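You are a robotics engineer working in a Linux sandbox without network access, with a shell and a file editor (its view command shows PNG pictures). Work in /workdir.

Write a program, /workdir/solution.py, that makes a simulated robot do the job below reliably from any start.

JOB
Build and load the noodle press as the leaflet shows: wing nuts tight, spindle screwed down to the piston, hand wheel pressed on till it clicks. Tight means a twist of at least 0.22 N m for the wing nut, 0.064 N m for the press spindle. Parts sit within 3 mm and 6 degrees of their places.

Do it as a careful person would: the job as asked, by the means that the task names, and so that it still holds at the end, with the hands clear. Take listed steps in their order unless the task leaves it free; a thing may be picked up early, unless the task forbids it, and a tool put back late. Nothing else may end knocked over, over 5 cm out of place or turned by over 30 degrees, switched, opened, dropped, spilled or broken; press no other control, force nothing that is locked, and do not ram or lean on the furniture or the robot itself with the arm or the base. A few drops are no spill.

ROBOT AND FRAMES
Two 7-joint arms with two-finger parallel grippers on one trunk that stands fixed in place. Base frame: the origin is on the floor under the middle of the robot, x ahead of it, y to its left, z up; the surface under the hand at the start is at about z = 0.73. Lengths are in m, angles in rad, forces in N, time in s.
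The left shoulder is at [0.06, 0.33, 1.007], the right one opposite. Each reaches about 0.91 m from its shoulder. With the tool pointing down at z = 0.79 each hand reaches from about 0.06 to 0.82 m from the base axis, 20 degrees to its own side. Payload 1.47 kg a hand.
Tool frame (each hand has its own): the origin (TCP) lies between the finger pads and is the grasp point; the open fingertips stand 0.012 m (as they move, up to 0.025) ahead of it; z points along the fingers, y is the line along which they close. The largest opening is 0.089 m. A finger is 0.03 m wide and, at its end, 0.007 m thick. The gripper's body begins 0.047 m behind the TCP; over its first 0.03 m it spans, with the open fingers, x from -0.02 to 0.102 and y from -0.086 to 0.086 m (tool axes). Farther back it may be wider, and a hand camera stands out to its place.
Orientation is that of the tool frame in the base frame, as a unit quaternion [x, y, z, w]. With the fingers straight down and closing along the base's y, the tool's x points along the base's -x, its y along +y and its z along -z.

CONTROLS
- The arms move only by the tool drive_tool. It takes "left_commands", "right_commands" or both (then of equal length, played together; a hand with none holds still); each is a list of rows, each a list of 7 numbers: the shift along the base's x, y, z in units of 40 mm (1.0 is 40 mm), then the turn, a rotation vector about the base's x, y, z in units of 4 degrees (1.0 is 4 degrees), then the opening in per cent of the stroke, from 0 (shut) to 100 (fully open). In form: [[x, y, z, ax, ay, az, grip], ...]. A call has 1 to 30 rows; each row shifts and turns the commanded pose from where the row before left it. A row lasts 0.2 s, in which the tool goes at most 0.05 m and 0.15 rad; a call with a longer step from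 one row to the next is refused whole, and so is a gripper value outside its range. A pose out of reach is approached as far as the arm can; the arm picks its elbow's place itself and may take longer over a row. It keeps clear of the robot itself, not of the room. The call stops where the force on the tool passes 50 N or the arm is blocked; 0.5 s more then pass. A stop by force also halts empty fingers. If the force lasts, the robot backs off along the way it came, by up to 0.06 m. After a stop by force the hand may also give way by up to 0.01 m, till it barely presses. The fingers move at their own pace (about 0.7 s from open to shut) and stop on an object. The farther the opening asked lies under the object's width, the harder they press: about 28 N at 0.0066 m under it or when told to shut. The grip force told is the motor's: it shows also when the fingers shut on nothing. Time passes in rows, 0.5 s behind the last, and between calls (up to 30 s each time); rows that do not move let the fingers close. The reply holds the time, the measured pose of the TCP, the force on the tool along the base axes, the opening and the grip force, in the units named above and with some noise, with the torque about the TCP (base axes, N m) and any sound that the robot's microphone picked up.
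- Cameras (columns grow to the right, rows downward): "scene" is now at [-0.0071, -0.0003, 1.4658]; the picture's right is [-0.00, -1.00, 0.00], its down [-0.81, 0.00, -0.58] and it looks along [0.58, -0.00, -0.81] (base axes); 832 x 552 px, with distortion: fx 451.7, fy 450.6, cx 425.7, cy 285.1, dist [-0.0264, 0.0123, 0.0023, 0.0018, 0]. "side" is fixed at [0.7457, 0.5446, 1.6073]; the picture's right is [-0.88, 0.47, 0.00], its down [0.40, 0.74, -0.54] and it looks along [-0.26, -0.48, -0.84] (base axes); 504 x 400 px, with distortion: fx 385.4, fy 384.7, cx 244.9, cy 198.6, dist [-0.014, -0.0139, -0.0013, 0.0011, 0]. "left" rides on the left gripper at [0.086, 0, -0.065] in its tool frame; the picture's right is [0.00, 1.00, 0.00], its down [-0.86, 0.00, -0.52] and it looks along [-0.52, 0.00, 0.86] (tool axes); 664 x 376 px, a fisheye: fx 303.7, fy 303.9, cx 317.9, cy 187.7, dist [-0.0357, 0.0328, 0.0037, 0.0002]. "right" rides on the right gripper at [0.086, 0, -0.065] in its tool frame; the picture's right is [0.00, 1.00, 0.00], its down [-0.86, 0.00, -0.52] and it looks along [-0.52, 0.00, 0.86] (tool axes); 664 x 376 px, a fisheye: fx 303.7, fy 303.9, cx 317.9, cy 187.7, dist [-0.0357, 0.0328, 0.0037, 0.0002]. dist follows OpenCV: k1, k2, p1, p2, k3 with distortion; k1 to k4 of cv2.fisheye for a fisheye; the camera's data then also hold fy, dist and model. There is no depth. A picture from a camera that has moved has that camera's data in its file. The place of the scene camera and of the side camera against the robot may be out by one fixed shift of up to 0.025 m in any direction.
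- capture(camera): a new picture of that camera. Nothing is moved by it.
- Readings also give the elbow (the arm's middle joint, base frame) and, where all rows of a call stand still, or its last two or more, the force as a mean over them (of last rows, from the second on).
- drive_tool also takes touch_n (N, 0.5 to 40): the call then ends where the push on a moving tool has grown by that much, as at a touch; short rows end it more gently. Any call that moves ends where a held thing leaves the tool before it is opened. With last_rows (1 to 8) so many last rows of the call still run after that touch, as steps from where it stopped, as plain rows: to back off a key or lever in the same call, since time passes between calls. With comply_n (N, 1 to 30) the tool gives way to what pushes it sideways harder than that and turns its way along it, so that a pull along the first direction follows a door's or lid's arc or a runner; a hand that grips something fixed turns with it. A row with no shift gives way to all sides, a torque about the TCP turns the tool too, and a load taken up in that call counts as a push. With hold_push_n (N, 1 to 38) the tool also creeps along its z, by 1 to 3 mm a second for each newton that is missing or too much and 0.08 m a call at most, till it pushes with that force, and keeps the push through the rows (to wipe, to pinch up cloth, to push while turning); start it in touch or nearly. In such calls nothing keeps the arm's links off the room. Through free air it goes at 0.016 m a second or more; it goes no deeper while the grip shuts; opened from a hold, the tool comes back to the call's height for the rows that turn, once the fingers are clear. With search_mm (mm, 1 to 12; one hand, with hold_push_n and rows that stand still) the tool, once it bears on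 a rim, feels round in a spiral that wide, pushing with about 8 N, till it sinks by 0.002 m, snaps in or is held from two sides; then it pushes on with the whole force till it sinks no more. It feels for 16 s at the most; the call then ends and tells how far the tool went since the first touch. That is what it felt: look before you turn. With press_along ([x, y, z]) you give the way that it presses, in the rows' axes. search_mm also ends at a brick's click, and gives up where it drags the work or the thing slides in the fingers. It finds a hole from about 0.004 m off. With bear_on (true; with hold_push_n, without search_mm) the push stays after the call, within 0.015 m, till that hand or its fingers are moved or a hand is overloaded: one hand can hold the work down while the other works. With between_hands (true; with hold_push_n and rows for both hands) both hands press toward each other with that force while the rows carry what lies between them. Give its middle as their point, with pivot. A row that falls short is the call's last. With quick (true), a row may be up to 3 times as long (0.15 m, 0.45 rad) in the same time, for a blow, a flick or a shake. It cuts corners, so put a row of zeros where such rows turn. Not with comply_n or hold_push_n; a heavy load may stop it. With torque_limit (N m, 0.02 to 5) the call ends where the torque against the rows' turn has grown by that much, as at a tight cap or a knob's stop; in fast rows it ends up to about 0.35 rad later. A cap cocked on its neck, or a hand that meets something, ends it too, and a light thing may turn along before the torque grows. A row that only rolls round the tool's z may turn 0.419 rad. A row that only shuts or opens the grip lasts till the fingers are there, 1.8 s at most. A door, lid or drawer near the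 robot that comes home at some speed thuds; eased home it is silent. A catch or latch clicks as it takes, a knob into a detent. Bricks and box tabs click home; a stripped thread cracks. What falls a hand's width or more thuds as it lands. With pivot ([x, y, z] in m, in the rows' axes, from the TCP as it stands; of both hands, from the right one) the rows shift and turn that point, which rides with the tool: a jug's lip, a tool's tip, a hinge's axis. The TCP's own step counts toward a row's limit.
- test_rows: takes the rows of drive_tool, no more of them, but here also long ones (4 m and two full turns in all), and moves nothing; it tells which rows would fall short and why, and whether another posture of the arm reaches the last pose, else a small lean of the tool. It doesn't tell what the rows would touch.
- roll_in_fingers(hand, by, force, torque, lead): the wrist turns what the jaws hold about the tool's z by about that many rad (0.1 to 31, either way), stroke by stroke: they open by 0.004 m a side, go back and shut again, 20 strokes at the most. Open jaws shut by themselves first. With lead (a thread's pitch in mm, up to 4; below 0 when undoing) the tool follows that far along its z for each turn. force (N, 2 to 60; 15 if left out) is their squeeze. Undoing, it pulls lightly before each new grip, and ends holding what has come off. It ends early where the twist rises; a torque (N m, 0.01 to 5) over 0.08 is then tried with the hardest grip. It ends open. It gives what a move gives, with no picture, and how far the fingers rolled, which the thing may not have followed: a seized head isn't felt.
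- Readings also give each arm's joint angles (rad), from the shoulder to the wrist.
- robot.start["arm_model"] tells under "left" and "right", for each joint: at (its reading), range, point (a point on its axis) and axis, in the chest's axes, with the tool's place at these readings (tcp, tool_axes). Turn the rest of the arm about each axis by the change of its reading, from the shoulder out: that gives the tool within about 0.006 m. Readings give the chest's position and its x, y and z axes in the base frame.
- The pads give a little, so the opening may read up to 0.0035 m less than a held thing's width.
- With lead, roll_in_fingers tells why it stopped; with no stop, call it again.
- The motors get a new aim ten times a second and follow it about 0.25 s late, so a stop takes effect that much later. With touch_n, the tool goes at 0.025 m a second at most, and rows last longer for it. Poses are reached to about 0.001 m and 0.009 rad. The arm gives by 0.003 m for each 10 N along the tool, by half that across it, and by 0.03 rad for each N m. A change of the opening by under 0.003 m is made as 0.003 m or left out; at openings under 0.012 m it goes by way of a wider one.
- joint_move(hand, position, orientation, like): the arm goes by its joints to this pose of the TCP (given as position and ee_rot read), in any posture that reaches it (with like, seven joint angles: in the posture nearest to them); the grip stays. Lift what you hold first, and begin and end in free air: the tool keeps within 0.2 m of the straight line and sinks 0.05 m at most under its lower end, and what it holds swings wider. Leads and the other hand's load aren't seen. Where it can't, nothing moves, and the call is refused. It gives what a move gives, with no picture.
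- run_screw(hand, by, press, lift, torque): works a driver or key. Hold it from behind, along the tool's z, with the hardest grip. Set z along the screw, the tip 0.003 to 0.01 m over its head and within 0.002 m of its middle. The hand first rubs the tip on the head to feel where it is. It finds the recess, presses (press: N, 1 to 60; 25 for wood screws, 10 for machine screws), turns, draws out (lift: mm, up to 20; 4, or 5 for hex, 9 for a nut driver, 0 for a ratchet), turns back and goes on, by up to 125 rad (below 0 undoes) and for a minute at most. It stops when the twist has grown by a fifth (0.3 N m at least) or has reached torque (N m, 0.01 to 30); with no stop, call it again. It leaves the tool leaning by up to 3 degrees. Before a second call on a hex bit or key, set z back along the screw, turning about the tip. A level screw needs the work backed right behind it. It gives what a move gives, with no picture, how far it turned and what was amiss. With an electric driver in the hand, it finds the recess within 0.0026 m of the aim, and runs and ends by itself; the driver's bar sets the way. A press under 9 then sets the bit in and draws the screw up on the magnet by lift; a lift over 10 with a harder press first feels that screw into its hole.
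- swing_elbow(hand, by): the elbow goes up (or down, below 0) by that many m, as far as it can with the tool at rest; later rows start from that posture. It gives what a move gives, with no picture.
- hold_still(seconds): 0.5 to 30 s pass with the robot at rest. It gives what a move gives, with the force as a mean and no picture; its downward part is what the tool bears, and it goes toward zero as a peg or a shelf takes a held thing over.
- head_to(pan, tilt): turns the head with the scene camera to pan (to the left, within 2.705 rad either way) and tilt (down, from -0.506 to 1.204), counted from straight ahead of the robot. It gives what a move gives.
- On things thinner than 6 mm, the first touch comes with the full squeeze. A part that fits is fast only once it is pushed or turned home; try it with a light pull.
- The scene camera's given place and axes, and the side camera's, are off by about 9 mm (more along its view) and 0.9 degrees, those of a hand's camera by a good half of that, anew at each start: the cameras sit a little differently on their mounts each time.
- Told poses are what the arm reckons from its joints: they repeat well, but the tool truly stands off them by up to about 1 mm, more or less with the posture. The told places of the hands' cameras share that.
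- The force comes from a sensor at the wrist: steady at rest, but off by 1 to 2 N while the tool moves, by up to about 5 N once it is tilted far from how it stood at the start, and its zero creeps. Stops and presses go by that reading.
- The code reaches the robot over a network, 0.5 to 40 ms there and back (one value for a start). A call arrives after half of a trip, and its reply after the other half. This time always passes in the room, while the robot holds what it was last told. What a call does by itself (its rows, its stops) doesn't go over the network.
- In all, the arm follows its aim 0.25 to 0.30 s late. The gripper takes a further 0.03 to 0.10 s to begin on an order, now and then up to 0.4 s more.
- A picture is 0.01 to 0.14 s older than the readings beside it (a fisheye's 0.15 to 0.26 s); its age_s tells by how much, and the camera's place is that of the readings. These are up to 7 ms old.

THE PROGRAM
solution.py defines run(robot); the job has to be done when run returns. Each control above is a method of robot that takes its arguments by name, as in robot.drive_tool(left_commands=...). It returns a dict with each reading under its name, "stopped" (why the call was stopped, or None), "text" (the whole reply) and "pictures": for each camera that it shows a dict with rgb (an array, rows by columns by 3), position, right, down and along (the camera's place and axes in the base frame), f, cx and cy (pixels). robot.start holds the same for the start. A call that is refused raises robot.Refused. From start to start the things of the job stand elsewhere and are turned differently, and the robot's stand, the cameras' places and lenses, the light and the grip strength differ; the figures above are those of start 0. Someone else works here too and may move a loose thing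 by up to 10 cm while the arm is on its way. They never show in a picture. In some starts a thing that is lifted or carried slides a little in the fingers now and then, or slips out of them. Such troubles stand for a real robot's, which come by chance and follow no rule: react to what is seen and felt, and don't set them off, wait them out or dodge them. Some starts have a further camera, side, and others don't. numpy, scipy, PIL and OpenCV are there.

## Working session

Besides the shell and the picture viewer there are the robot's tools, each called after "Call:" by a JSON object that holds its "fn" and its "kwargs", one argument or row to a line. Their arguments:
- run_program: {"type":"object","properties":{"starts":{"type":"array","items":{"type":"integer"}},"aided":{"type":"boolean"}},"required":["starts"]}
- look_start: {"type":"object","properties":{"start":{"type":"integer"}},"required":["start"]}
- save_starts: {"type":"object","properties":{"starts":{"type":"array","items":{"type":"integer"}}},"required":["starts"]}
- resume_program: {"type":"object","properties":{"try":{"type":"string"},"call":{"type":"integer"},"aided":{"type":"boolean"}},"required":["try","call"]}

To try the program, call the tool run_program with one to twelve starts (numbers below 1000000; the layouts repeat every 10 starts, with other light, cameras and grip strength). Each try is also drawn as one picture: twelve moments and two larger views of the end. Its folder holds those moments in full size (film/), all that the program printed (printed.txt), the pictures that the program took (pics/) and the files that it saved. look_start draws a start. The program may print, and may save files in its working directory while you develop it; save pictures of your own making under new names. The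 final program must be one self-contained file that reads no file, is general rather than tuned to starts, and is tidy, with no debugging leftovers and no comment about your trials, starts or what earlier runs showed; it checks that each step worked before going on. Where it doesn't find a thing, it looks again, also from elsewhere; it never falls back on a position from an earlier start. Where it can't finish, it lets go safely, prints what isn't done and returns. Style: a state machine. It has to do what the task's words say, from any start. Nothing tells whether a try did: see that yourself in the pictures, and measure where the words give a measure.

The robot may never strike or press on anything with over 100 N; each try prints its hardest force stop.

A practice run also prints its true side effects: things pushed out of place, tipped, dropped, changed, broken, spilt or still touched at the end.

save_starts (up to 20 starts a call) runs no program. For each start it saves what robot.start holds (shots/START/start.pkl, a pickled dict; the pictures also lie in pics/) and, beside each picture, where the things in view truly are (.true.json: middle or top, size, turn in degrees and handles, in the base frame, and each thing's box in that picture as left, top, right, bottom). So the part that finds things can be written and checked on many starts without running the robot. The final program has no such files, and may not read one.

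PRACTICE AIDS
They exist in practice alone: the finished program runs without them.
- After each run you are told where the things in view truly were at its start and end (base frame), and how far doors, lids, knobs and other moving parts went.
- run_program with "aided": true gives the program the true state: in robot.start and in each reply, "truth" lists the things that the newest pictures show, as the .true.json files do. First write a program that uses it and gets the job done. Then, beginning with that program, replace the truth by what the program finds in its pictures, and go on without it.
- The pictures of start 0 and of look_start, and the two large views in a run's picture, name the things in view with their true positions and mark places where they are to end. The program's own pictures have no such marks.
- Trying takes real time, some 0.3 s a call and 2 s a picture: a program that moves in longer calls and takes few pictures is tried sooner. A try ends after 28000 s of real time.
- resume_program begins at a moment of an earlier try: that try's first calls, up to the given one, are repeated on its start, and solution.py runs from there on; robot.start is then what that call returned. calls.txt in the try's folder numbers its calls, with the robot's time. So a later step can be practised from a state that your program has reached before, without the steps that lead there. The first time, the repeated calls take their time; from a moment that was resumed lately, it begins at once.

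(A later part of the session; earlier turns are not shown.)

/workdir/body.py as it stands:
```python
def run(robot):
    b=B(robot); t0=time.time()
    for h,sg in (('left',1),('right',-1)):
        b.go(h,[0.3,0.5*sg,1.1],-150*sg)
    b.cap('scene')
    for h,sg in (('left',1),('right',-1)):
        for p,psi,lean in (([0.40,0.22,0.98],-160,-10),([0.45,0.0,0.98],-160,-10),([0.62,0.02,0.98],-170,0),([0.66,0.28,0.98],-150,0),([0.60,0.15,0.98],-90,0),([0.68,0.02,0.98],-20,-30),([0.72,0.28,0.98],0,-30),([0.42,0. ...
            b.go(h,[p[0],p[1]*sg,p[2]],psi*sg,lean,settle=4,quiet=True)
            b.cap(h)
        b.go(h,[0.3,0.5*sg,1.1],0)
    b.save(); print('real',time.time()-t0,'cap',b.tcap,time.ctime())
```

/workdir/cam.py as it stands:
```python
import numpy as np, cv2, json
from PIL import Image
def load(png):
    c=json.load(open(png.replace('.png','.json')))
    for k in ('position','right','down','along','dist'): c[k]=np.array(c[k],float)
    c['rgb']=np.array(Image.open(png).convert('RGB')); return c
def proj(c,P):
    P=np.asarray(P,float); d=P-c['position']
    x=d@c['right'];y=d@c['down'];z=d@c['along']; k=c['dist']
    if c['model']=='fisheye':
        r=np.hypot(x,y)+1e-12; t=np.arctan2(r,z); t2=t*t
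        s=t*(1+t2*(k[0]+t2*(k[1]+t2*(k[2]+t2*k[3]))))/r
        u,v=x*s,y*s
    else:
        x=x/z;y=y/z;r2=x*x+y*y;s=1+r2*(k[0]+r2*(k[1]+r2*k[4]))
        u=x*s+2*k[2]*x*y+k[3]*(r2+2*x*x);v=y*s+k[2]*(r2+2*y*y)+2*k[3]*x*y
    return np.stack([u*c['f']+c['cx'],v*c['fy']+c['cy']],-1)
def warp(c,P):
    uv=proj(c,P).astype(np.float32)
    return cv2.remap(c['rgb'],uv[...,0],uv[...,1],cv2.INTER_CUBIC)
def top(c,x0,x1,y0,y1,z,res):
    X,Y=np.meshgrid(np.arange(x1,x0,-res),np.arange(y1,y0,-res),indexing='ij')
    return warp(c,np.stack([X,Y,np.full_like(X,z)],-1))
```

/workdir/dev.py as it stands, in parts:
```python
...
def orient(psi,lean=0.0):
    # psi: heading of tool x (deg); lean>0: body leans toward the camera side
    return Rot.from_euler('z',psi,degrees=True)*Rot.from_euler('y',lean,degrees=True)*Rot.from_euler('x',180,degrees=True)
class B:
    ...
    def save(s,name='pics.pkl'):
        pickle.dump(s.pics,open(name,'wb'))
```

Call:
{"fn": "run_program", "kwargs": {
  "starts": [1,2,3,4,5,6,7,8,9]
}}

```text
start 1: the program ran to its end; ended at 67 s after 41 calls; force stops 0; side effects: none; picture: runs/005_start1/film.png
truly, at the start (base frame, m): noodle press base middle [0.568, -0.02, 0.818], turned -90.0 degrees; noodle bowl middle [0.55, 0.2, 0.744], turned -111.0 degrees; bamboo sieve middle [0.313, 0.135, 0.749], turned -74.0 degrees; short pillar middle [0.393, 0.23, 0.755], turned -13.0 degrees; long pillar middle [0.783, 0.345, 0.765], turned 30.0 degrees; short pillar middle [0.447, 0.07, 0.755], turned 80.0 degrees; long pillar middle [0.725, 0.325, 0.765], turned -58.0 degrees; ring yoke middle [0.691, -0.045, 0.736], turned 98.0 degrees; press bridge middle [0.768, -0.02, 0.74], turned -90.0 degrees; brass die middle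 [0.425, -0.048, 0.742], turned -71.0 degrees; copper die middle [0.585, -0.307, 0.742], turned -142.0 degrees; black die middle [0.415, -0.155, 0.742], turned -141.0 degrees; red seal middle [0.713, -0.258, 0.756], turned -75.0 degrees; brass barrel middle [0.694, 0.459, 0.755], turned -30.0 degrees; rice dough middle [0.696, 0.115, 0.754], turned 16.0 degrees; wooden piston middle [0.55, 0.334, 0.742], turned 165.0 degrees
truly, at the end (base frame, m): noodle press base middle [0.568, -0.02, 0.818], turned -90.0 degrees; noodle bowl middle [0.55, 0.2, 0.744], turned -111.0 degrees; bamboo sieve middle [0.313, 0.135, 0.749], turned -74.0 degrees; short pillar middle [0.393, 0.23, 0.755], turned -13.0 degrees; long pillar middle [0.783, 0.345, 0.765], turned 30.0 degrees; short pillar middle [0.447, 0.07, 0.755], turned 80.0 degrees; long pillar middle [0.725, 0.325, 0.765], turned -58.0 degrees; ring yoke middle [0.691, -0.045, 0.736], turned 98.0 degrees; press bridge middle [0.768, -0.02, 0.74], turned -90.0 degrees; brass die middle [0.425, -0.048, 0.742], turned -71.0 degrees; copper die middle [0.585, -0.307, 0.742], turned -142.0 degrees; black die middle [0.415, -0.155, 0.742], turned -141.0 degrees; red seal middle [0.713, -0.258, 0.756], turned -75.0 degrees; brass barrel middle [0.694, 0.459, 0.755], turned -30.0 degrees; rice dough middle [0.696, 0.115, 0.754], turned 16.0 degrees; wooden piston middle [0.55, 0.334, 0.742], turned 165.0 degrees
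left [0.3, 0.5, 1.1] -> [0.3001, 0.4997, 1.1008] F [0.1, 0.0, 0.1] T [0.0, 0.02, -0.01] w 0.0887 0.0 q [0.286, -0.791, -0.552, 2.183, -0.382, 1.658, -2.777] None t 3.0
right [0.3, -0.5, 1.1] -> [0.2995, -0.5012, 1.0997] F [0.1, 0.0, -0.2] T [0.0, 0.02, 0.0] w 0.0887 0.0 q [0.796, -1.084, -0.702, 2.14, -0.648, 1.894, -2.429] None t 5.5
left [0.3, 0.5, 1.1] -> [0.2985, 0.5009, 1.0997] F [0.0, -0.1, 0.2] T [0.01, -0.01, 0.0] w 0.0887 0.0 q [0.644, -0.981, -0.679, 2.157, -0.569, 1.808, 0.077] None t 36.0
right [0.3, -0.5, 1.1] -> [0.3003, -0.4995, 1.0997] F [0.6, -0.1, -0.3] T [0.02, 0.08, 0.0] w 0.0887 0.0 q [1.74, 0.742, -2.648, 2.19, 0.328, 1.627, -1.004] None t 66.6
real 159.189688205719 cap 67.20672750473022 Sat Dec 26 11:40:21 2026

start 2: the program ran to its end; ended at 66 s after 41 calls; force stops 0; side effects: none; picture: runs/005_start2/film.png
truly, at the start (base frame, m): noodle press base middle [0.56, -0.063, 0.818], turned -88.0 degrees; noodle bowl middle [0.33, 0.102, 0.744], turned -74.0 degrees; bamboo sieve middle [0.44, 0.366, 0.749], turned -87.0 degrees; short pillar middle [0.584, 0.129, 0.755], turned -59.0 degrees; long pillar middle [0.578, 0.208, 0.765], turned -27.0 degrees; short pillar middle [0.866, 0.302, 0.755], turned 169.0 degrees; long pillar middle [0.489, 0.255, 0.765], turned -165.0 degrees; ring yoke middle [0.689, -0.014, 0.736], turned -88.0 degrees; press bridge middle [0.761, 0.036, 0.74], turned -93.0 degrees; brass die middle [0.413, -0.098, 0.742], turned -148.0 degrees; copper die middle [0.485, -0.362, 0.742], turned -24.0 degrees; black die middle [0.564, -0.278, 0.742], turned 16.0 degrees; red seal middle [0.721, -0.245, 0.756], turned -90.0 degrees; brass barrel middle [0.585, 0.325, 0.755], turned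 -7.0 degrees; rice dough middle [0.627, 0.385, 0.754], turned 40.0 degrees; wooden piston middle [0.737, 0.341, 0.742], turned -125.0 degrees
truly, at the end (base frame, m): noodle press base middle [0.56, -0.063, 0.818], turned -88.0 degrees; noodle bowl middle [0.33, 0.102, 0.744], turned -74.0 degrees; bamboo sieve middle [0.44, 0.366, 0.749], turned -87.0 degrees; short pillar middle [0.584, 0.129, 0.755], turned -59.0 degrees; long pillar middle [0.578, 0.208, 0.765], turned -27.0 degrees; short pillar middle [0.866, 0.302, 0.755], turned 169.0 degrees; long pillar middle [0.489, 0.255, 0.765], turned -165.0 degrees; ring yoke middle [0.689, -0.014, 0.736], turned -88.0 degrees; press bridge middle [0.761, 0.036, 0.74], turned -93.0 degrees; brass die middle [0.413, -0.098, 0.742], turned -148.0 degrees; copper die middle [0.485, -0.362, 0.742], turned -24.0 degrees; black die middle [0.564, -0.278, 0.742], turned 16.0 degrees; red seal middle [0.721, -0.245, 0.756], turned -90.0 degrees; brass barrel middle [0.585, 0.325, 0.755], turned -7.0 degrees; rice dough middle [0.627, 0.385, 0.754], turned 40.0 degrees; wooden piston middle [0.737, 0.341, 0.742], turned -125.0 degrees
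left [0.3, 0.5, 1.1] -> [0.3007, 0.5001, 1.1005] F [0.0, 0.3, 0.0] T [-0.04, 0.01, 0.0] w 0.0888 0.1 q [0.29, -0.789, -0.553, 2.183, -0.386, 1.656, -2.779] None t 3.2
right [0.3, -0.5, 1.1] -> [0.2993, -0.5, 1.1] F [0.1, 0.0, 0.0] T [0.0, 0.02, 0.01] w 0.0888 0.0 q [0.654, -0.991, -0.679, 2.159, -0.572, 1.808, -2.531] None t 5.5
left [0.3, 0.5, 1.1] -> [0.2993, 0.5004, 1.0996] F [-0.2, 0.0, 0.0] T [0.0, -0.02, 0.01] w 0.0888 0.0 q [0.653, -0.988, -0.681, 2.157, -0.571, 1.808, 0.084] None t 36.0
right [0.3, -0.5, 1.1] -> [0.3, -0.5002, 1.1008] F [0.4, -0.2, 0.0] T [0.04, 0.06, -0.01] w 0.0888 0.1 q [1.855, 0.705, -2.71, 2.192, 0.272, 1.604, -0.937] None t 66.4
real 154.81881666183472 cap 65.64256572723389 Sat Dec 26 11:41:14 2026

start 3: the program ran to its end; ended at 69 s after 41 calls; force stops 0; side effects: none; picture: runs/005_start3/film.png
truly, at the start (base frame, m): noodle press base middle [0.461, 0.093, 0.818], turned 10.0 degrees; noodle bowl middle [0.414, 0.28, 0.744], turned 59.0 degrees; bamboo sieve middle [0.536, 0.267, 0.749], turned -99.0 degrees; short pillar middle [0.744, 0.477, 0.755], turned 32.0 degrees; long pillar middle [0.83, 0.326, 0.765], turned 124.0 degrees; short pillar middle [0.599, 0.312, 0.755], turned 179.0 degrees; long pillar middle [0.78, 0.364, 0.765], turned -146.0 degrees; ring yoke middle [0.7, -0.008, 0.736], turned -90.0 degrees; press bridge middle [0.768, 0.03, 0.74], turned -90.0 degrees; brass die middle [0.59, -0.067, 0.742], turned 89.0 degrees; copper die middle [0.294, -0.195, 0.742], turned -22.0 degrees; black die middle [0.501, -0.066, 0.742], turned 150.0 degrees; red seal middle [0.718, -0.22, 0.756], turned -87.0 degrees; brass barrel middle [0.651, 0.238, 0.755], turned 66.0 degrees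; rice dough middle [0.568, 0.441, 0.754], turned 123.0 degrees; wooden piston middle [0.656, 0.338, 0.742], turned 168.0 degrees
truly, at the end (base frame, m): noodle press base middle [0.461, 0.093, 0.818], turned 10.0 degrees; noodle bowl middle [0.414, 0.28, 0.744], turned 59.0 degrees; bamboo sieve middle [0.536, 0.267, 0.749], turned -99.0 degrees; short pillar middle [0.744, 0.477, 0.755], turned 32.0 degrees; long pillar middle [0.83, 0.326, 0.765], turned 124.0 degrees; short pillar middle [0.599, 0.312, 0.755], turned 179.0 degrees; long pillar middle [0.78, 0.364, 0.765], turned -146.0 degrees; ring yoke middle [0.7, -0.008, 0.736], turned -90.0 degrees; press bridge middle [0.768, 0.03, 0.74], turned -90.0 degrees; brass die middle [0.59, -0.067, 0.742], turned 89.0 degrees; copper die middle [0.294, -0.195, 0.742], turned -22.0 degrees; black die middle [0.501, -0.066, 0.742], turned 150.0 degrees; red seal middle [0.718, -0.22, 0.756], turned -87.0 degrees; brass barrel middle [0.651, 0.238, 0.755], turned 66.0 degrees; rice dough middle [0.568, 0.441, 0.754], turned 123.0 degrees; wooden piston middle [0.656, 0.338, 0.742], turned 168.0 degrees
left [0.3, 0.5, 1.1] -> [0.2995, 0.4993, 1.0999] F [0.0, -0.1, 0.3] T [0.01, -0.01, 0.0] w 0.0888 0.1 q [0.283, -0.784, -0.552, 2.183, -0.379, 1.66, -2.78] None t 2.8
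right [0.3, -0.5, 1.1] -> [0.2991, -0.5003, 1.0999] F [0.0, 0.0, 0.0] T [-0.01, 0.01, -0.01] w 0.0888 0.0 q [0.782, -1.07, -0.7, 2.142, -0.637, 1.885, -2.445] None t 5.8
left [0.3, 0.5, 1.1] -> [0.2996, 0.5, 1.0994] F [-0.1, -0.1, 0.0] T [0.02, -0.02, 0.0] w 0.0888 0.1 q [0.649, -0.986, -0.679, 2.159, -0.571, 1.805, 0.084] None t 37.1
right [0.3, -0.5, 1.1] -> [0.299, -0.5, 1.0996] F [0.3, 0.1, 0.1] T [-0.02, 0.04, -0.01] w 0.0888 0.0 q [1.766, 0.737, -2.667, 2.196, 0.318, 1.621, -0.993] None t 68.6
real 163.99973559379578 cap 68.68815445899963 Sat Dec 26 11:40:25 2026

start 4: the program ran to its end; ended at 67 s after 41 calls; force stops 0; side effects: none; picture: runs/005_start4/film.png
truly, at the start (base frame, m): noodle press base middle [0.463, -0.094, 0.818], turned 178.0 degrees; noodle bowl middle [0.393, 0.25, 0.744], turned 4.0 degrees; bamboo sieve middle [0.59, 0.108, 0.749], turned 97.0 degrees; short pillar middle [0.516, 0.051, 0.755], turned -52.0 degrees; long pillar middle [0.574, 0.331, 0.765], turned -109.0 degrees; short pillar middle [0.723, 0.434, 0.755], turned 152.0 degrees; long pillar middle [0.601, 0.197, 0.765], turned 33.0 degrees; ring yoke middle [0.684, -0.071, 0.736], turned -89.0 degrees; press bridge middle [0.768, -0.02, 0.74], turned -90.0 degrees; brass die middle [0.525, -0.265, 0.742], turned 3.0 degrees; copper die middle [0.384, -0.306, 0.742], turned 78.0 degrees; black die middle [0.466, -0.387, 0.742], turned -120.0 degrees; red seal middle [0.721, -0.245, 0.756], turned -90.0 degrees; brass barrel middle [0.374, 0.104, 0.755], turned -31.0 degrees; rice dough middle [0.83, 0.276, 0.754], turned -128.0 degrees; wooden piston middle [0.626, 0.339, 0.742], turned -13.0 degrees
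truly, at the end (base frame, m): noodle press base middle [0.463, -0.094, 0.818], turned 178.0 degrees; noodle bowl middle [0.393, 0.25, 0.744], turned 4.0 degrees; bamboo sieve middle [0.59, 0.108, 0.749], turned 97.0 degrees; short pillar middle [0.516, 0.051, 0.755], turned -52.0 degrees; long pillar middle [0.574, 0.331, 0.765], turned -109.0 degrees; short pillar middle [0.723, 0.434, 0.755], turned 152.0 degrees; long pillar middle [0.601, 0.197, 0.765], turned 33.0 degrees; ring yoke middle [0.684, -0.071, 0.736], turned -89.0 degrees; press bridge middle [0.768, -0.02, 0.74], turned -90.0 degrees; brass die middle [0.525, -0.265, 0.742], turned 3.0 degrees; copper die middle [0.384, -0.306, 0.742], turned 78.0 degrees; black die middle [0.466, -0.387, 0.742], turned -120.0 degrees; red seal middle [0.721, -0.245, 0.756], turned -90.0 degrees; brass barrel middle [0.374, 0.104, 0.755], turned -31.0 degrees; rice dough middle [0.83, 0.276, 0.754], turned -128.0 degrees; wooden piston middle [0.626, 0.339, 0.742], turned -13.0 degrees
left [0.3, 0.5, 1.1] -> [0.2993, 0.5006, 1.1001] F [-0.1, -0.2, 0.0] T [0.03, -0.02, 0.0] w 0.0889 0.1 q [0.063, -0.712, -0.438, 2.196, -0.279, 1.604, -2.911] None t 3.4
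right [0.3, -0.5, 1.1] -> [0.3003, -0.5007, 1.1002] F [-0.1, 0.0, 0.3] T [0.02, 0.0, -0.01] w 0.0889 0.2 q [0.819, -1.096, -0.705, 2.135, -0.654, 1.906, -2.423] None t 5.9
left [0.3, 0.5, 1.1] -> [0.3003, 0.5007, 1.0998] F [-0.2, -0.1, 0.0] T [0.02, -0.02, 0.0] w 0.0889 0.1 q [0.393, -0.84, -0.604, 2.178, -0.433, 1.688, -0.093] None t 36.6
right [0.3, -0.5, 1.1] -> [0.2996, -0.4999, 1.0999] F [0.1, 0.1, 0.1] T [0.0, 0.02, -0.01] w 0.0889 0.0 q [1.707, 0.75, -2.63, 2.187, 0.34, 1.639, -1.018] None t 67.2
real 150.62454509735107 cap 67.64789247512817 Sat Dec 26 11:41:13 2026

start 5: the program ran to its end; ended at 67 s after 41 calls; force stops 0; side effects: none; picture: runs/005_start5/film.png
truly, at the start (base frame, m): noodle press base middle [0.438, -0.114, 0.818], turned -6.0 degrees; noodle bowl middle [0.376, 0.27, 0.744], turned -34.0 degrees; bamboo sieve middle [0.516, 0.209, 0.749], turned -165.0 degrees; short pillar middle [0.557, -0.005, 0.755], turned -72.0 degrees; long pillar middle [0.647, 0.262, 0.765], turned 83.0 degrees; short pillar middle [0.573, 0.139, 0.755], turned 83.0 degrees; long pillar middle [0.619, 0.396, 0.765], turned 165.0 degrees; ring yoke middle [0.688, 0.019, 0.736], turned -90.0 degrees; press bridge middle [0.767, 0.022, 0.74], turned -91.0 degrees; brass die middle [0.531, -0.238, 0.742], turned -93.0 degrees; copper die middle [0.507, -0.314, 0.742], turned -90.0 degrees; black die middle [0.622, -0.178, 0.742], turned -10.0 degrees; red seal middle [0.806, -0.195, 0.756], turned -118.0 degrees; brass barrel middle [0.736, 0.462, 0.755], turned -92.0 degrees; rice dough middle [0.764, 0.221, 0.754], turned -92.0 degrees; wooden piston middle [0.569, 0.3, 0.742], turned -116.0 degrees
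truly, at the end (base frame, m): noodle press base middle [0.438, -0.114, 0.818], turned -6.0 degrees; noodle bowl middle [0.376, 0.27, 0.744], turned -34.0 degrees; bamboo sieve middle [0.516, 0.209, 0.749], turned -165.0 degrees; short pillar middle [0.557, -0.005, 0.755], turned -72.0 degrees; long pillar middle [0.647, 0.262, 0.765], turned 83.0 degrees; short pillar middle [0.573, 0.139, 0.755], turned 83.0 degrees; long pillar middle [0.619, 0.396, 0.765], turned 165.0 degrees; ring yoke middle [0.688, 0.019, 0.736], turned -90.0 degrees; press bridge middle [0.767, 0.022, 0.74], turned -91.0 degrees; brass die middle [0.531, -0.238, 0.742], turned -93.0 degrees; copper die middle [0.507, -0.314, 0.742], turned -90.0 degrees; black die middle [0.622, -0.178, 0.742], turned -10.0 degrees; red seal middle [0.806, -0.195, 0.756], turned -118.0 degrees; brass barrel middle [0.736, 0.462, 0.755], turned -92.0 degrees; rice dough middle [0.764, 0.221, 0.754], turned -92.0 degrees; wooden piston middle [0.569, 0.3, 0.742], turned -116.0 degrees
left [0.3, 0.5, 1.1] -> [0.2997, 0.4995, 1.0996] F [0.1, -0.1, 0.0] T [0.02, 0.01, 0.0] w 0.0888 0.0 q [0.293, -0.792, -0.557, 2.185, -0.382, 1.66, -2.775] None t 2.6
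right [0.3, -0.5, 1.1] -> [0.2997, -0.5003, 1.1002] F [-0.3, -0.2, -0.2] T [0.03, -0.04, 0.0] w 0.0888 0.0 q [0.761, -1.059, -0.698, 2.143, -0.625, 1.871, -2.459] None t 5.5
left [0.3, 0.5, 1.1] -> [0.2996, 0.4997, 1.0991] F [0.1, -0.1, -0.1] T [0.01, 0.01, 0.0] w 0.0888 0.0 q [0.66, -0.991, -0.682, 2.157, -0.574, 1.81, 0.089] None t 36.4
right [0.3, -0.5, 1.1] -> [0.2989, -0.4995, 1.1002] F [0.3, 0.0, -0.3] T [0.0, 0.04, 0.0] w 0.0888 0.0 q [1.787, 0.73, -2.674, 2.192, 0.304, 1.621, -0.979] None t 67.2
real 158.58739113807678 cap 67.13130760192871 Sat Dec 26 11:41:16 2026

start 6: the program ran to its end; ended at 69 s after 41 calls; force stops 0; side effects: none; picture: runs/005_start6/film.png
truly, at the start (base frame, m): noodle press base middle [0.574, -0.014, 0.818], turned -89.0 degrees; noodle bowl middle [0.543, 0.194, 0.744], turned -99.0 degrees; bamboo sieve middle [0.533, 0.363, 0.749], turned 121.0 degrees; short pillar middle [0.415, 0.07, 0.755], turned -9.0 degrees; long pillar middle [0.805, 0.262, 0.765], turned -155.0 degrees; short pillar middle [0.659, 0.214, 0.755], turned 32.0 degrees; long pillar middle [0.361, 0.121, 0.765], turned 123.0 degrees; ring yoke middle [0.689, -0.029, 0.736], turned -90.0 degrees; press bridge middle [0.768, -0.02, 0.74], turned -90.0 degrees; brass die middle [0.437, -0.353, 0.742], turned 84.0 degrees; copper die middle [0.36, -0.264, 0.742], turned 33.0 degrees; black die middle [0.377, -0.159, 0.742], turned 123.0 degrees; red seal middle [0.732, -0.243, 0.756], turned -101.0 degrees; brass barrel middle [0.634, 0.31, 0.755], turned -114.0 degrees; rice dough middle [0.652, 0.152, 0.754], turned -96.0 degrees; wooden piston middle [0.746, 0.172, 0.742], turned -6.0 degrees
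truly, at the end (base frame, m): noodle press base middle [0.574, -0.014, 0.818], turned -89.0 degrees; noodle bowl middle [0.543, 0.194, 0.744], turned -99.0 degrees; bamboo sieve middle [0.533, 0.363, 0.749], turned 121.0 degrees; short pillar middle [0.415, 0.07, 0.755], turned -9.0 degrees; long pillar middle [0.805, 0.262, 0.765], turned -155.0 degrees; short pillar middle [0.659, 0.214, 0.755], turned 32.0 degrees; long pillar middle [0.361, 0.121, 0.765], turned 123.0 degrees; ring yoke middle [0.689, -0.029, 0.736], turned -90.0 degrees; press bridge middle [0.768, -0.02, 0.74], turned -90.0 degrees; brass die middle [0.437, -0.353, 0.742], turned 84.0 degrees; copper die middle [0.36, -0.264, 0.742], turned 33.0 degrees; black die middle [0.377, -0.159, 0.742], turned 123.0 degrees; red seal middle [0.732, -0.243, 0.756], turned -101.0 degrees; brass barrel middle [0.634, 0.31, 0.755], turned -114.0 degrees; rice dough middle [0.652, 0.152, 0.754], turned -96.0 degrees; wooden piston middle [0.746, 0.172, 0.742], turned -6.0 degrees
left [0.3, 0.5, 1.1] -> [0.2996, 0.4992, 1.0998] F [0.4, 0.0, 0.2] T [0.01, 0.05, 0.0] w 0.0888 0.1 q [0.297, -0.791, -0.555, 2.183, -0.387, 1.663, -2.77] None t 3.0
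right [0.3, -0.5, 1.1] -> [0.2994, -0.4999, 1.0995] F [-0.1, -0.1, 0.1] T [0.02, -0.02, 0.01] w 0.0888 0.0 q [0.81, -1.098, -0.698, 2.145, -0.654, 1.901, -2.421] None t 5.8
left [0.3, 0.5, 1.1] -> [0.3001, 0.4995, 1.1007] F [-0.1, -0.2, 0.0] T [0.03, -0.02, 0.0] w 0.0888 0.0 q [0.679, -1.002, -0.686, 2.152, -0.579, 1.82, 0.101] None t 37.3
right [0.3, -0.5, 1.1] -> [0.3003, -0.4999, 1.0996] F [-0.2, -0.2, -0.2] T [0.04, -0.03, 0.0] w 0.0888 0.1 q [1.735, 0.749, -2.642, 2.194, 0.332, 1.625, -1.007] None t 68.9
real 163.26249051094055 cap 64.77620792388916 Sat Dec 26 11:40:25 2026

start 7: the program ran to its end; ended at 68 s after 41 calls; force stops 0; side effects: none; picture: runs/005_start7/film.png
truly, at the start (base frame, m): noodle press base middle [0.551, 0.048, 0.818], turned -85.0 degrees; noodle bowl middle [0.445, 0.281, 0.744], turned -176.0 degrees; bamboo sieve middle [0.581, 0.412, 0.749], turned 83.0 degrees; short pillar middle [0.677, 0.478, 0.755], turned -28.0 degrees; long pillar middle [0.413, 0.054, 0.765], turned 80.0 degrees; short pillar middle [0.802, 0.317, 0.755], turned -62.0 degrees; long pillar middle [0.511, 0.411, 0.765], turned -160.0 degrees; ring yoke middle [0.688, 0.058, 0.736], turned -91.0 degrees; press bridge middle [0.763, 0.032, 0.74], turned -91.0 degrees; brass die middle [0.518, -0.262, 0.742], turned 90.0 degrees; copper die middle [0.774, -0.369, 0.742], turned -96.0 degrees; black die middle [0.388, -0.11, 0.742], turned -53.0 degrees; red seal middle [0.726, -0.191, 0.756], turned -93.0 degrees; brass barrel middle [0.679, 0.268, 0.755], turned 56.0 degrees; rice dough middle [0.747, 0.267, 0.754], turned 78.0 degrees; wooden piston middle [0.739, 0.43, 0.742], turned 169.0 degrees
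truly, at the end (base frame, m): noodle press base middle [0.551, 0.048, 0.818], turned -85.0 degrees; noodle bowl middle [0.445, 0.281, 0.744], turned -176.0 degrees; bamboo sieve middle [0.581, 0.412, 0.749], turned 83.0 degrees; short pillar middle [0.677, 0.478, 0.755], turned -28.0 degrees; long pillar middle [0.413, 0.054, 0.765], turned 80.0 degrees; short pillar middle [0.802, 0.317, 0.755], turned -62.0 degrees; long pillar middle [0.511, 0.411, 0.765], turned -160.0 degrees; ring yoke middle [0.688, 0.058, 0.736], turned -91.0 degrees; press bridge middle [0.763, 0.032, 0.74], turned -91.0 degrees; brass die middle [0.518, -0.262, 0.742], turned 90.0 degrees; copper die middle [0.774, -0.369, 0.742], turned -96.0 degrees; black die middle [0.388, -0.11, 0.742], turned -53.0 degrees; red seal middle [0.726, -0.191, 0.756], turned -93.0 degrees; brass barrel middle [0.679, 0.268, 0.755], turned 56.0 degrees; rice dough middle [0.747, 0.267, 0.754], turned 78.0 degrees; wooden piston middle [0.739, 0.43, 0.742], turned 169.0 degrees
left [0.3, 0.5, 1.1] -> [0.2997, 0.5, 1.0999] F [0.1, -0.1, 0.0] T [0.02, 0.01, 0.0] w 0.0888 0.1 q [0.297, -0.789, -0.559, 2.182, -0.387, 1.663, -2.775] None t 2.8
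right [0.3, -0.5, 1.1] -> [0.2993, -0.5, 1.0999] F [0.2, 0.2, -0.1] T [-0.03, 0.03, 0.0] w 0.0888 0.1 q [0.784, -1.073, -0.7, 2.142, -0.637, 1.887, -2.443] None t 5.6
left [0.3, 0.5, 1.1] -> [0.3004, 0.5006, 1.1] F [0.0, -0.2, 0.2] T [0.03, 0.0, 0.01] w 0.0888 0.2 q [0.665, -0.993, -0.686, 2.154, -0.576, 1.812, 0.096] None t 36.6
right [0.3, -0.5, 1.1] -> [0.3007, -0.5001, 1.0992] F [0.0, 0.2, 0.0] T [-0.04, 0.0, 0.0] w 0.0888 0.1 q [1.74, 0.738, -2.648, 2.19, 0.33, 1.627, -0.998] None t 67.7
real 146.36820673942566 cap 61.065605878829956 Sat Dec 26 11:41:58 2026

start 8: the program ran to its end; ended at 67 s after 41 calls; force stops 0; side effects: none; picture: runs/005_start8/film.png
truly, at the start (base frame, m): noodle press base middle [0.519, -0.115, 0.818], turned -90.0 degrees; noodle bowl middle [0.754, 0.315, 0.744], turned -147.0 degrees; bamboo sieve middle [0.607, 0.205, 0.749], turned -129.0 degrees; short pillar middle [0.396, 0.113, 0.755], turned 63.0 degrees; long pillar middle [0.422, -0.017, 0.765], turned -105.0 degrees; short pillar middle [0.73, 0.217, 0.755], turned 41.0 degrees; long pillar middle [0.461, 0.145, 0.765], turned -150.0 degrees; ring yoke middle [0.668, -0.066, 0.736], turned -96.0 degrees; press bridge middle [0.768, -0.12, 0.74], turned -90.0 degrees; brass die middle [0.381, -0.416, 0.742], turned -147.0 degrees; copper die middle [0.624, -0.37, 0.742], turned -111.0 degrees; black die middle [0.38, -0.284, 0.742], turned -61.0 degrees; red seal middle [0.721, -0.345, 0.756], turned -90.0 degrees; brass barrel middle [0.697, 0.141, 0.755], turned -159.0 degrees; rice dough middle [0.575, 0.117, 0.754], turned -26.0 degrees; wooden piston middle [0.333, 0.166, 0.742], turned 52.0 degrees
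truly, at the end (base frame, m): noodle press base middle [0.519, -0.115, 0.818], turned -90.0 degrees; noodle bowl middle [0.754, 0.315, 0.744], turned -147.0 degrees; bamboo sieve middle [0.607, 0.205, 0.749], turned -129.0 degrees; short pillar middle [0.396, 0.113, 0.755], turned 63.0 degrees; long pillar middle [0.422, -0.017, 0.765], turned -105.0 degrees; short pillar middle [0.73, 0.217, 0.755], turned 41.0 degrees; long pillar middle [0.461, 0.145, 0.765], turned -150.0 degrees; ring yoke middle [0.668, -0.066, 0.736], turned -96.0 degrees; press bridge middle [0.768, -0.12, 0.74], turned -90.0 degrees; brass die middle [0.381, -0.416, 0.742], turned -147.0 degrees; copper die middle [0.624, -0.37, 0.742], turned -111.0 degrees; black die middle [0.38, -0.284, 0.742], turned -61.0 degrees; red seal middle [0.721, -0.345, 0.756], turned -90.0 degrees; brass barrel middle [0.697, 0.141, 0.755], turned -159.0 degrees; rice dough middle [0.575, 0.117, 0.754], turned -26.0 degrees; wooden piston middle [0.333, 0.166, 0.742], turned 52.0 degrees
left [0.3, 0.5, 1.1] -> [0.2997, 0.5006, 1.0999] F [-0.1, -0.1, 0.0] T [0.02, -0.02, -0.01] w 0.0888 0.0 q [0.18, -0.745, -0.503, 2.189, -0.332, 1.63, -2.84] None t 3.4
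right [0.3, -0.5, 1.1] -> [0.3006, -0.5005, 1.1003] F [-0.3, 0.1, 0.0] T [-0.03, -0.04, 0.0] w 0.0888 0.1 q [0.82, -1.094, -0.703, 2.135, -0.656, 1.908, -2.414] None t 5.7
left [0.3, 0.5, 1.1] -> [0.3001, 0.4992, 1.0998] F [0.1, -0.2, -0.1] T [0.04, 0.02, 0.01] w 0.0888 0.0 q [0.513, -0.904, -0.642, 2.173, -0.499, 1.735, -0.005] None t 36.5
right [0.3, -0.5, 1.1] -> [0.2997, -0.4996, 1.1005] F [-0.2, 0.2, 0.0] T [-0.05, -0.02, -0.01] w 0.0888 0.1 q [1.707, 0.759, -2.63, 2.19, 0.344, 1.635, -1.021] None t 67.2
real 157.07678842544556 cap 67.0361819267273 Sat Dec 26 11:41:16 2026

start 9: the program ran to its end; ended at 67 s after 41 calls; force stops 0; side effects: none; picture: runs/005_start9/film.png
truly, at the start (base frame, m): noodle press base middle [0.568, -0.02, 0.818], turned -90.0 degrees; noodle bowl middle [0.378, 0.286, 0.744], turned 107.0 degrees; bamboo sieve middle [0.779, 0.362, 0.749], turned -104.0 degrees; short pillar middle [0.479, 0.203, 0.755], turned -131.0 degrees; long pillar middle [0.509, 0.315, 0.765], turned 85.0 degrees; short pillar middle [0.609, 0.367, 0.755], turned -19.0 degrees; long pillar middle [0.584, 0.217, 0.765], turned 164.0 degrees; ring yoke middle [0.692, -0.029, 0.736], turned -93.0 degrees; press bridge middle [0.763, -0.023, 0.74], turned -88.0 degrees; brass die middle [0.469, -0.237, 0.742], turned -79.0 degrees; copper die middle [0.383, -0.208, 0.742], turned 80.0 degrees; black die middle [0.408, -0.326, 0.742], turned -164.0 degrees; red seal middle [0.732, -0.232, 0.756], turned -84.0 degrees; brass barrel middle [0.61, 0.283, 0.755], turned -163.0 degrees; rice dough middle [0.7, 0.122, 0.754], turned -136.0 degrees; wooden piston middle [0.4, 0.077, 0.742], turned 6.0 degrees
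truly, at the end (base frame, m): noodle press base middle [0.568, -0.02, 0.818], turned -90.0 degrees; noodle bowl middle [0.378, 0.286, 0.744], turned 107.0 degrees; bamboo sieve middle [0.779, 0.362, 0.749], turned -104.0 degrees; short pillar middle [0.479, 0.203, 0.755], turned -131.0 degrees; long pillar middle [0.509, 0.315, 0.765], turned 85.0 degrees; short pillar middle [0.609, 0.367, 0.755], turned -19.0 degrees; long pillar middle [0.584, 0.217, 0.765], turned 164.0 degrees; ring yoke middle [0.692, -0.029, 0.736], turned -93.0 degrees; press bridge middle [0.763, -0.023, 0.74], turned -88.0 degrees; brass die middle [0.469, -0.237, 0.742], turned -79.0 degrees; copper die middle [0.383, -0.208, 0.742], turned 80.0 degrees; black die middle [0.408, -0.326, 0.742], turned -164.0 degrees; red seal middle [0.732, -0.232, 0.756], turned -84.0 degrees; brass barrel middle [0.61, 0.283, 0.755], turned -163.0 degrees; rice dough middle [0.7, 0.122, 0.754], turned -136.0 degrees; wooden piston middle [0.4, 0.077, 0.742], turned 6.0 degrees
left [0.3, 0.5, 1.1] -> [0.2995, 0.5005, 1.0996] F [0.1, 0.1, 0.0] T [-0.01, 0.01, 0.0] w 0.0887 0.1 q [-0.241, -0.639, -0.253, 2.201, -0.147, 1.567, -3.065] None t 3.2
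right [0.3, -0.5, 1.1] -> [0.2997, -0.501, 1.0997] F [-0.1, 0.2, -0.2] T [-0.02, -0.02, 0.0] w 0.0887 0.0 q [0.831, -1.108, -0.705, 2.135, -0.661, 1.913, -2.41] None t 5.7
left [0.3, 0.5, 1.1] -> [0.2993, 0.4995, 1.1] F [-0.1, -0.1, 0.1] T [0.01, -0.01, 0.0] w 0.0887 0.1 q [0.216, -0.764, -0.513, 2.192, -0.354, 1.639, -0.194] None t 36.4
right [0.3, -0.5, 1.1] -> [0.2994, -0.5002, 1.1] F [-0.3, 0.0, 0.1] T [0.01, -0.04, 0.0] w 0.0887 0.0 q [1.707, 0.754, -2.632, 2.189, 0.342, 1.635, -1.023] None t 67.0
real 168.07939267158508 cap 69.02996563911438 Sat Dec 26 11:40:33 2026
```

```bash
cd /workdir; ls runs; tail -qn1 runs/*/printed.txt
```

```text
002_start0
003_start0
004_start0
005_start1
005_start2
005_start3
005_start4
005_start5
005_start6
005_start7
005_start8
005_start9
right [ 0.76 -0.14  0.87] -> [0.7602, -0.1419, 0.8695] None 22.7
Refused: row 1 steps farther than a row can; nothing moved
real 134.9344460964203
real 159.189688205719 cap 67.20672750473022 Sat Dec 26 11:40:21 2026
real 154.81881666183472 cap 65.64256572723389 Sat Dec 26 11:41:14 2026
real 163.99973559379578 cap 68.68815445899963 Sat Dec 26 11:40:25 2026
real 150.62454509735107 cap 67.64789247512817 Sat Dec 26 11:41:13 2026
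real 158.58739113807678 cap 67.13130760192871 Sat Dec 26 11:41:16 2026
real 163.26249051094055 cap 64.77620792388916 Sat Dec 26 11:40:25 2026
real 146.36820673942566 cap 61.065605878829956 Sat Dec 26 11:41:58 2026
real 157.07678842544556 cap 67.0361819267273 Sat Dec 26 11:41:16 2026
real 168.07939267158508 cap 69.02996563911438 Sat Dec 26 11:40:33 2026
```

```bash
cd /workdir
mv runs/004_start0 runs/005_start0; python3 -c "
from cam import *
import pickle
ims=[]
for i in range(10):
    P=pickle.load(open(f'runs/005_start{i}/pics.pkl','rb'))
    c=P[10+4]
    a=top(P[10+2],0.55,0.95,-0.45,0.15,0.74,0.001); b=top(P[10+7],0.25,0.55,-0.45,0.15,0.74,0.001)
    a[:,300:]=top(P[10+6],0.55,0.95,-0.45,0.15,0.74,0.001)[:a.shape[0],300:]
    ims.append(cv2.resize(np.vstack([a,b]),None,fx=0.68,fy=0.68,interpolation=cv2.INTER_AREA))
Image.fromarray(np.vstack([np.hstack(ims[k*5:k*5+5]) for k in range(2)])).save('tmp/a.png')
"
```

```text
(no output)
```

View /workdir/tmp/a.png

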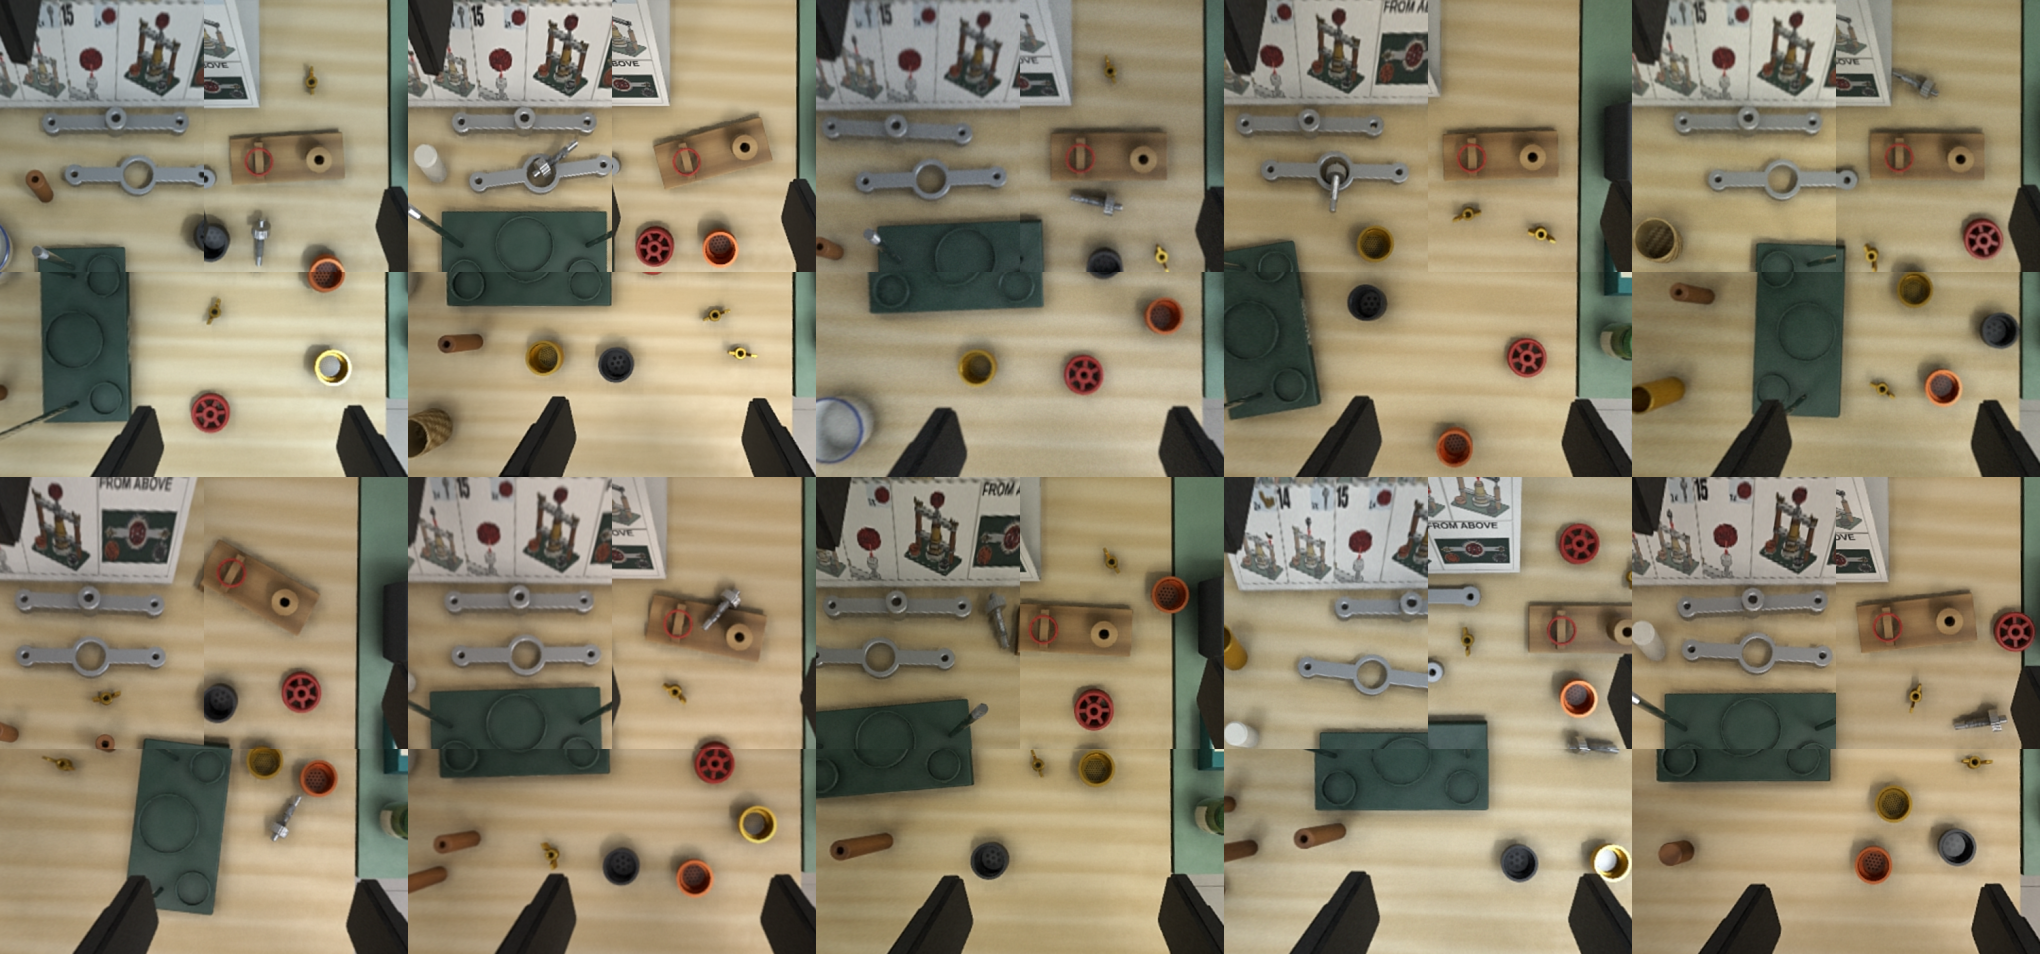

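```bash
cd /workdir; cat > cal0.py <<'EOF'
from cam import *
import pickle,sys,time
from scipy.spatial.transform import Rotation as Rot
from scipy.optimize import least_squares
def rays(c,uv):
    x=(uv[:,0]-c['cx'])/c['f'];y=(uv[:,1]-c['cy'])/c['fy'];d=np.hypot(x,y)+1e-12;t=d.copy();k=c['dist']
    for _ in range(8):
        t2=t*t;t=d/(1+t2*(k[0]+t2*(k[1]+t2*(k[2]+t2*k[3]))))
    return np.stack([np.sin(t)*x/d,np.sin(t)*y/d,np.cos(t)],-1)
def axes(c):
    M=np.stack([c['right'],c['down'],c['along']],1); U,_,V=np.linalg.svd(M); return U@V
def feats(c):
    g=cv2.cvtColor(c['rgb'],cv2.COLOR_RGB2GRAY)
    m=np.full(g.shape,255,np.uint8); m[245:,:230]=0; m[245:,405:]=0
    yy,xx=np.mgrid[:g.shape[0],:g.shape[1]]; m[np.hypot(xx-c['cx'],yy-c['cy'])>310]=0
    k,d=cv2.SIFT_create(contrastThreshold=0.02,enable_precise_upscale=True).detectAndCompute(g,m)
    return rays(c,np.array([p.pt for p in k])),d
def calib(P,per=False):
    F=[feats(c) for c in P]; I=[];J=[];A=[];Bv=[]
    for i in range(len(P)):
        for j in range(i):
            for m,n in cv2.BFMatcher().knnMatch(F[i][1],F[j][1],k=2):
                if m.distance<0.75*n.distance: I.append(i);J.append(j);A.append(F[i][0][m.queryIdx]);Bv.append(F[j][0][m.trainIdx])
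    I,J,A,Bv=map(np.array,(I,J,A,Bv))
    R=np.array([axes(c) for c in P]);T=np.array([c['position'] for c in P])
    def res(x,keep=slice(None)):
        Rc=R@Rot.from_rotvec(x[:3]).as_matrix();Tc=T+R@x[3:6]
        if len(x)>6:
            e=x[6:].reshape(-1,6); Tc=Tc+e[:,:3]; Rc=Rot.from_rotvec(e[:,3:]).as_matrix()@Rc
        a=np.einsum('nij,nj->ni',Rc[I[keep]],A[keep]);b=np.einsum('nij,nj->ni',Rc[J[keep]],Bv[keep]);t=Tc[J[keep]]-Tc[I[keep]]
        return 303*np.einsum('ni,ni->n',np.cross(a,b),t)/np.sqrt((np.cross(a,t)**2).sum(1)+(np.cross(b,t)**2).sum(1))
    x=np.zeros(6)
    for gate,sc in((25,3),(5,1),(2.5,0.5)):
        keep=np.abs(res(x))<gate
        x=least_squares(res,x,args=(keep,),loss='cauchy',f_scale=sc,x_scale=1e-3).x
    r=res(x,keep); print('n',keep.sum(),len(keep),'rot',np.degrees(x[:3]).round(3),'t',(x[3:]*1e3).round(2),'mad',np.median(abs(r)).round(3),end=' | ')
    x2=np.r_[x,np.zeros(6*len(P))]; w=np.tile([1/0.0005]*3+[1/0.001]*3,len(P))*0.3
    x2=least_squares(lambda x:np.r_[res(x,keep),x[6:]*w],x2,loss='soft_l1',f_scale=0.5,x_scale=1e-3).x
    e=x2[6:].reshape(-1,6)
    print('rot',np.degrees(x2[:3]).round(3),'t',(x2[3:6]*1e3).round(2),'mad',np.median(abs(res(x2,keep))).round(3),'e',(e.std(0)*1e3).round(2))
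    return x2[:6]
if __name__=='__main__':
  for i in range(6):
    P=pickle.load(open(f'runs/005_start{i}/pics.pkl','rb'))
    for h in('left','right'):
        t=time.time();calib([c for c in P if c['cam']==h])
EOF
python3 cal0.py; python3 -c "
import pickle,numpy as np
from cal0 import *
for i in range(3):
  P=pickle.load(open(f'runs/005_start{i}/pics.pkl','rb'))
  for h in ('left','right'):
    o=[];rr=[]
    for c in P:
      if c['cam']==h:
        R=Rot.from_quat(c['read'][h+'_ee_rot']); o.append(R.inv().apply(c['position']-c['read'][h+'_position'])); rr.append(R.inv().as_matrix()@axes(c))
    print(np.mean(o,0).round(4),np.std(o,0).round(4),np.mean(rr,0).round(4).tolist(),c['f'],c['cx'],c['cy'],c['dist'],c['rgb'].shape)
"
```

```text
n 1266 2306 rot [-0.166 -0.612 -0.003] t [-0.78  1.62  6.46] mad 0.261 | rot [-0.186 -0.621 -0.075] t [-0.73  1.46  6.77] mad 0.236 e [0.4  0.2  0.45 0.91 1.17 0.95]
n 1271 2400 rot [-0.185 -0.469  0.308] t [ 2.57 -3.92 -7.51] mad 0.215 | rot [-0.109 -0.422  0.337] t [ 2.47 -3.48 -7.59] mad 0.199 e [0.28 0.39 0.42 0.83 0.84 0.98]
n 885 1557 rot [-0.071 -0.02   0.208] t [6.96 0.21 6.95] mad 0.244 | rot [0.008 0.045 0.088] t [6.35 0.87 6.16] mad 0.222 e [0.42 0.31 0.49 0.69 0.83 0.54]
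n 964 1820 rot [-0.04  -0.474  0.096] t [  2.06  -1.39 -13.74] mad 0.28 | rot [-0.05  -0.407  0.044] t [  1.71  -1.61 -13.73] mad 0.214 e [0.28 0.32 0.4  0.58 0.96 1.75]
n 1345 2332 rot [-0.37   0.139 -0.465] t [-1.66  5.01  6.1 ] mad 0.256 | rot [-0.492  0.173 -0.576] t [-1.72  4.64  5.67] mad 0.214 e [0.18 0.28 0.73 0.6  1.31 0.55]
n 1350 2423 rot [-0.126  0.292  0.321] t [ 2.63 -1.03  4.  ] mad 0.313 | rot [-0.06   0.366  0.369] t [2.51 0.2  2.29] mad 0.234 e [0.36 0.24 0.53 1.31 1.82 0.73]
n 1197 2230 rot [-0.131  0.84  -0.354] t [ -1.18   4.73 -11.25] mad 0.224 | rot [ 0.028  0.864 -0.45 ] t [ -1.13   5.57 -10.16] mad 0.196 e [0.27 0.3  0.44 0.66 0.66 1.19]
n 1062 2167 rot [ 0.036  0.408 -0.615] t [ 1.47  1.1  -2.32] mad 0.271 | rot [ 0.011  0.494 -0.623] t [ 0.88  0.61 -1.18] mad 0.243 e [0.31 0.4  0.73 0.73 1.17 0.95]
n 1058 2106 rot [-0.406  0.273  0.014] t [ 3.75  2.27 -4.62] mad 0.284 | rot [-0.416  0.36  -0.137] t [ 2.99  2.46 -5.68] mad 0.237 e [0.6  0.53 0.46 0.95 1.37 1.72]
n 1436 2580 rot [ 0.296 -0.362 -0.319] t [ 2.21  0.01 -3.14] mad 0.214 | rot [ 0.434 -0.307 -0.275] t [ 1.98  1.96 -5.53] mad 0.215 e [0.66 0.49 0.58 1.37 0.9  0.71]
n 1563 2533 rot [-0.184 -0.068 -0.274] t [ 2.55 -0.49  4.65] mad 0.228 | rot [-0.184 -0.009 -0.389] t [ 2.01 -1.04  5.43] mad 0.204 e [0.24 0.28 0.51 0.93 0.92 0.78]
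n 686 1526 rot [ 0.226  0.311 -0.711] t [-0.46  2.2   1.4 ] mad 0.287 | rot [ 0.248  0.309 -0.668] t [-0.34  2.89  0.56] mad 0.26 e [0.42 0.34 0.37 1.1  0.46 0.45]
[ 0.0863 -0.     -0.065 ] [0.0004 0.0003 0.0003] [[0.0012, -0.8559, -0.5171], [1.0, 0.0014, 0.0], [0.0007, -0.5171, 0.8559]] 303.7 317.9 187.7 [-0.0357  0.0328  0.0037  0.0002] (376, 664, 3)
[ 0.0864 -0.0001 -0.0643] [0.0005 0.0003 0.0001] [[0.0014, -0.8559, -0.5171], [1.0, 0.0015, 0.0003], [0.0005, -0.5171, 0.8559]] 303.7 317.9 187.7 [-0.0357  0.0328  0.0037  0.0002] (376, 664, 3)
[ 0.0864 -0.0001 -0.065 ] [0.0003 0.0003 0.0002] [[-0.0006, -0.8557, -0.5174], [1.0, -0.0005, -0.0003], [-0.0, -0.5174, 0.8557]] 303.7 317.9 187.7 [-0.0357  0.0328  0.0037  0.0002] (376, 664, 3)
[ 0.086   0.0001 -0.0636] [0.0003 0.0005 0.0001] [[-0.0009, -0.8557, -0.5174], [1.0, -0.0007, -0.0005], [0.0001, -0.5174, 0.8557]] 303.7 317.9 187.7 [-0.0357  0.0328  0.0037  0.0002] (376, 664, 3)
[ 0.0864 -0.0002 -0.0649] [0.0003 0.0003 0.0001] [[0.0011, -0.8561, -0.5168], [1.0, 0.0008, 0.0008], [-0.0003, -0.5168, 0.8561]] 303.7 317.9 187.7 [-0.0357  0.0328  0.0037  0.0002] (376, 664, 3)
[ 0.0864  0.0001 -0.0644] [0.0003 0.0005 0.0002] [[0.0005, -0.8559, -0.5171], [1.0, 0.0007, -0.0002], [0.0005, -0.5171, 0.8559]] 303.7 317.9 187.7 [-0.0357  0.0328  0.0037  0.0002] (376, 664, 3)
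```

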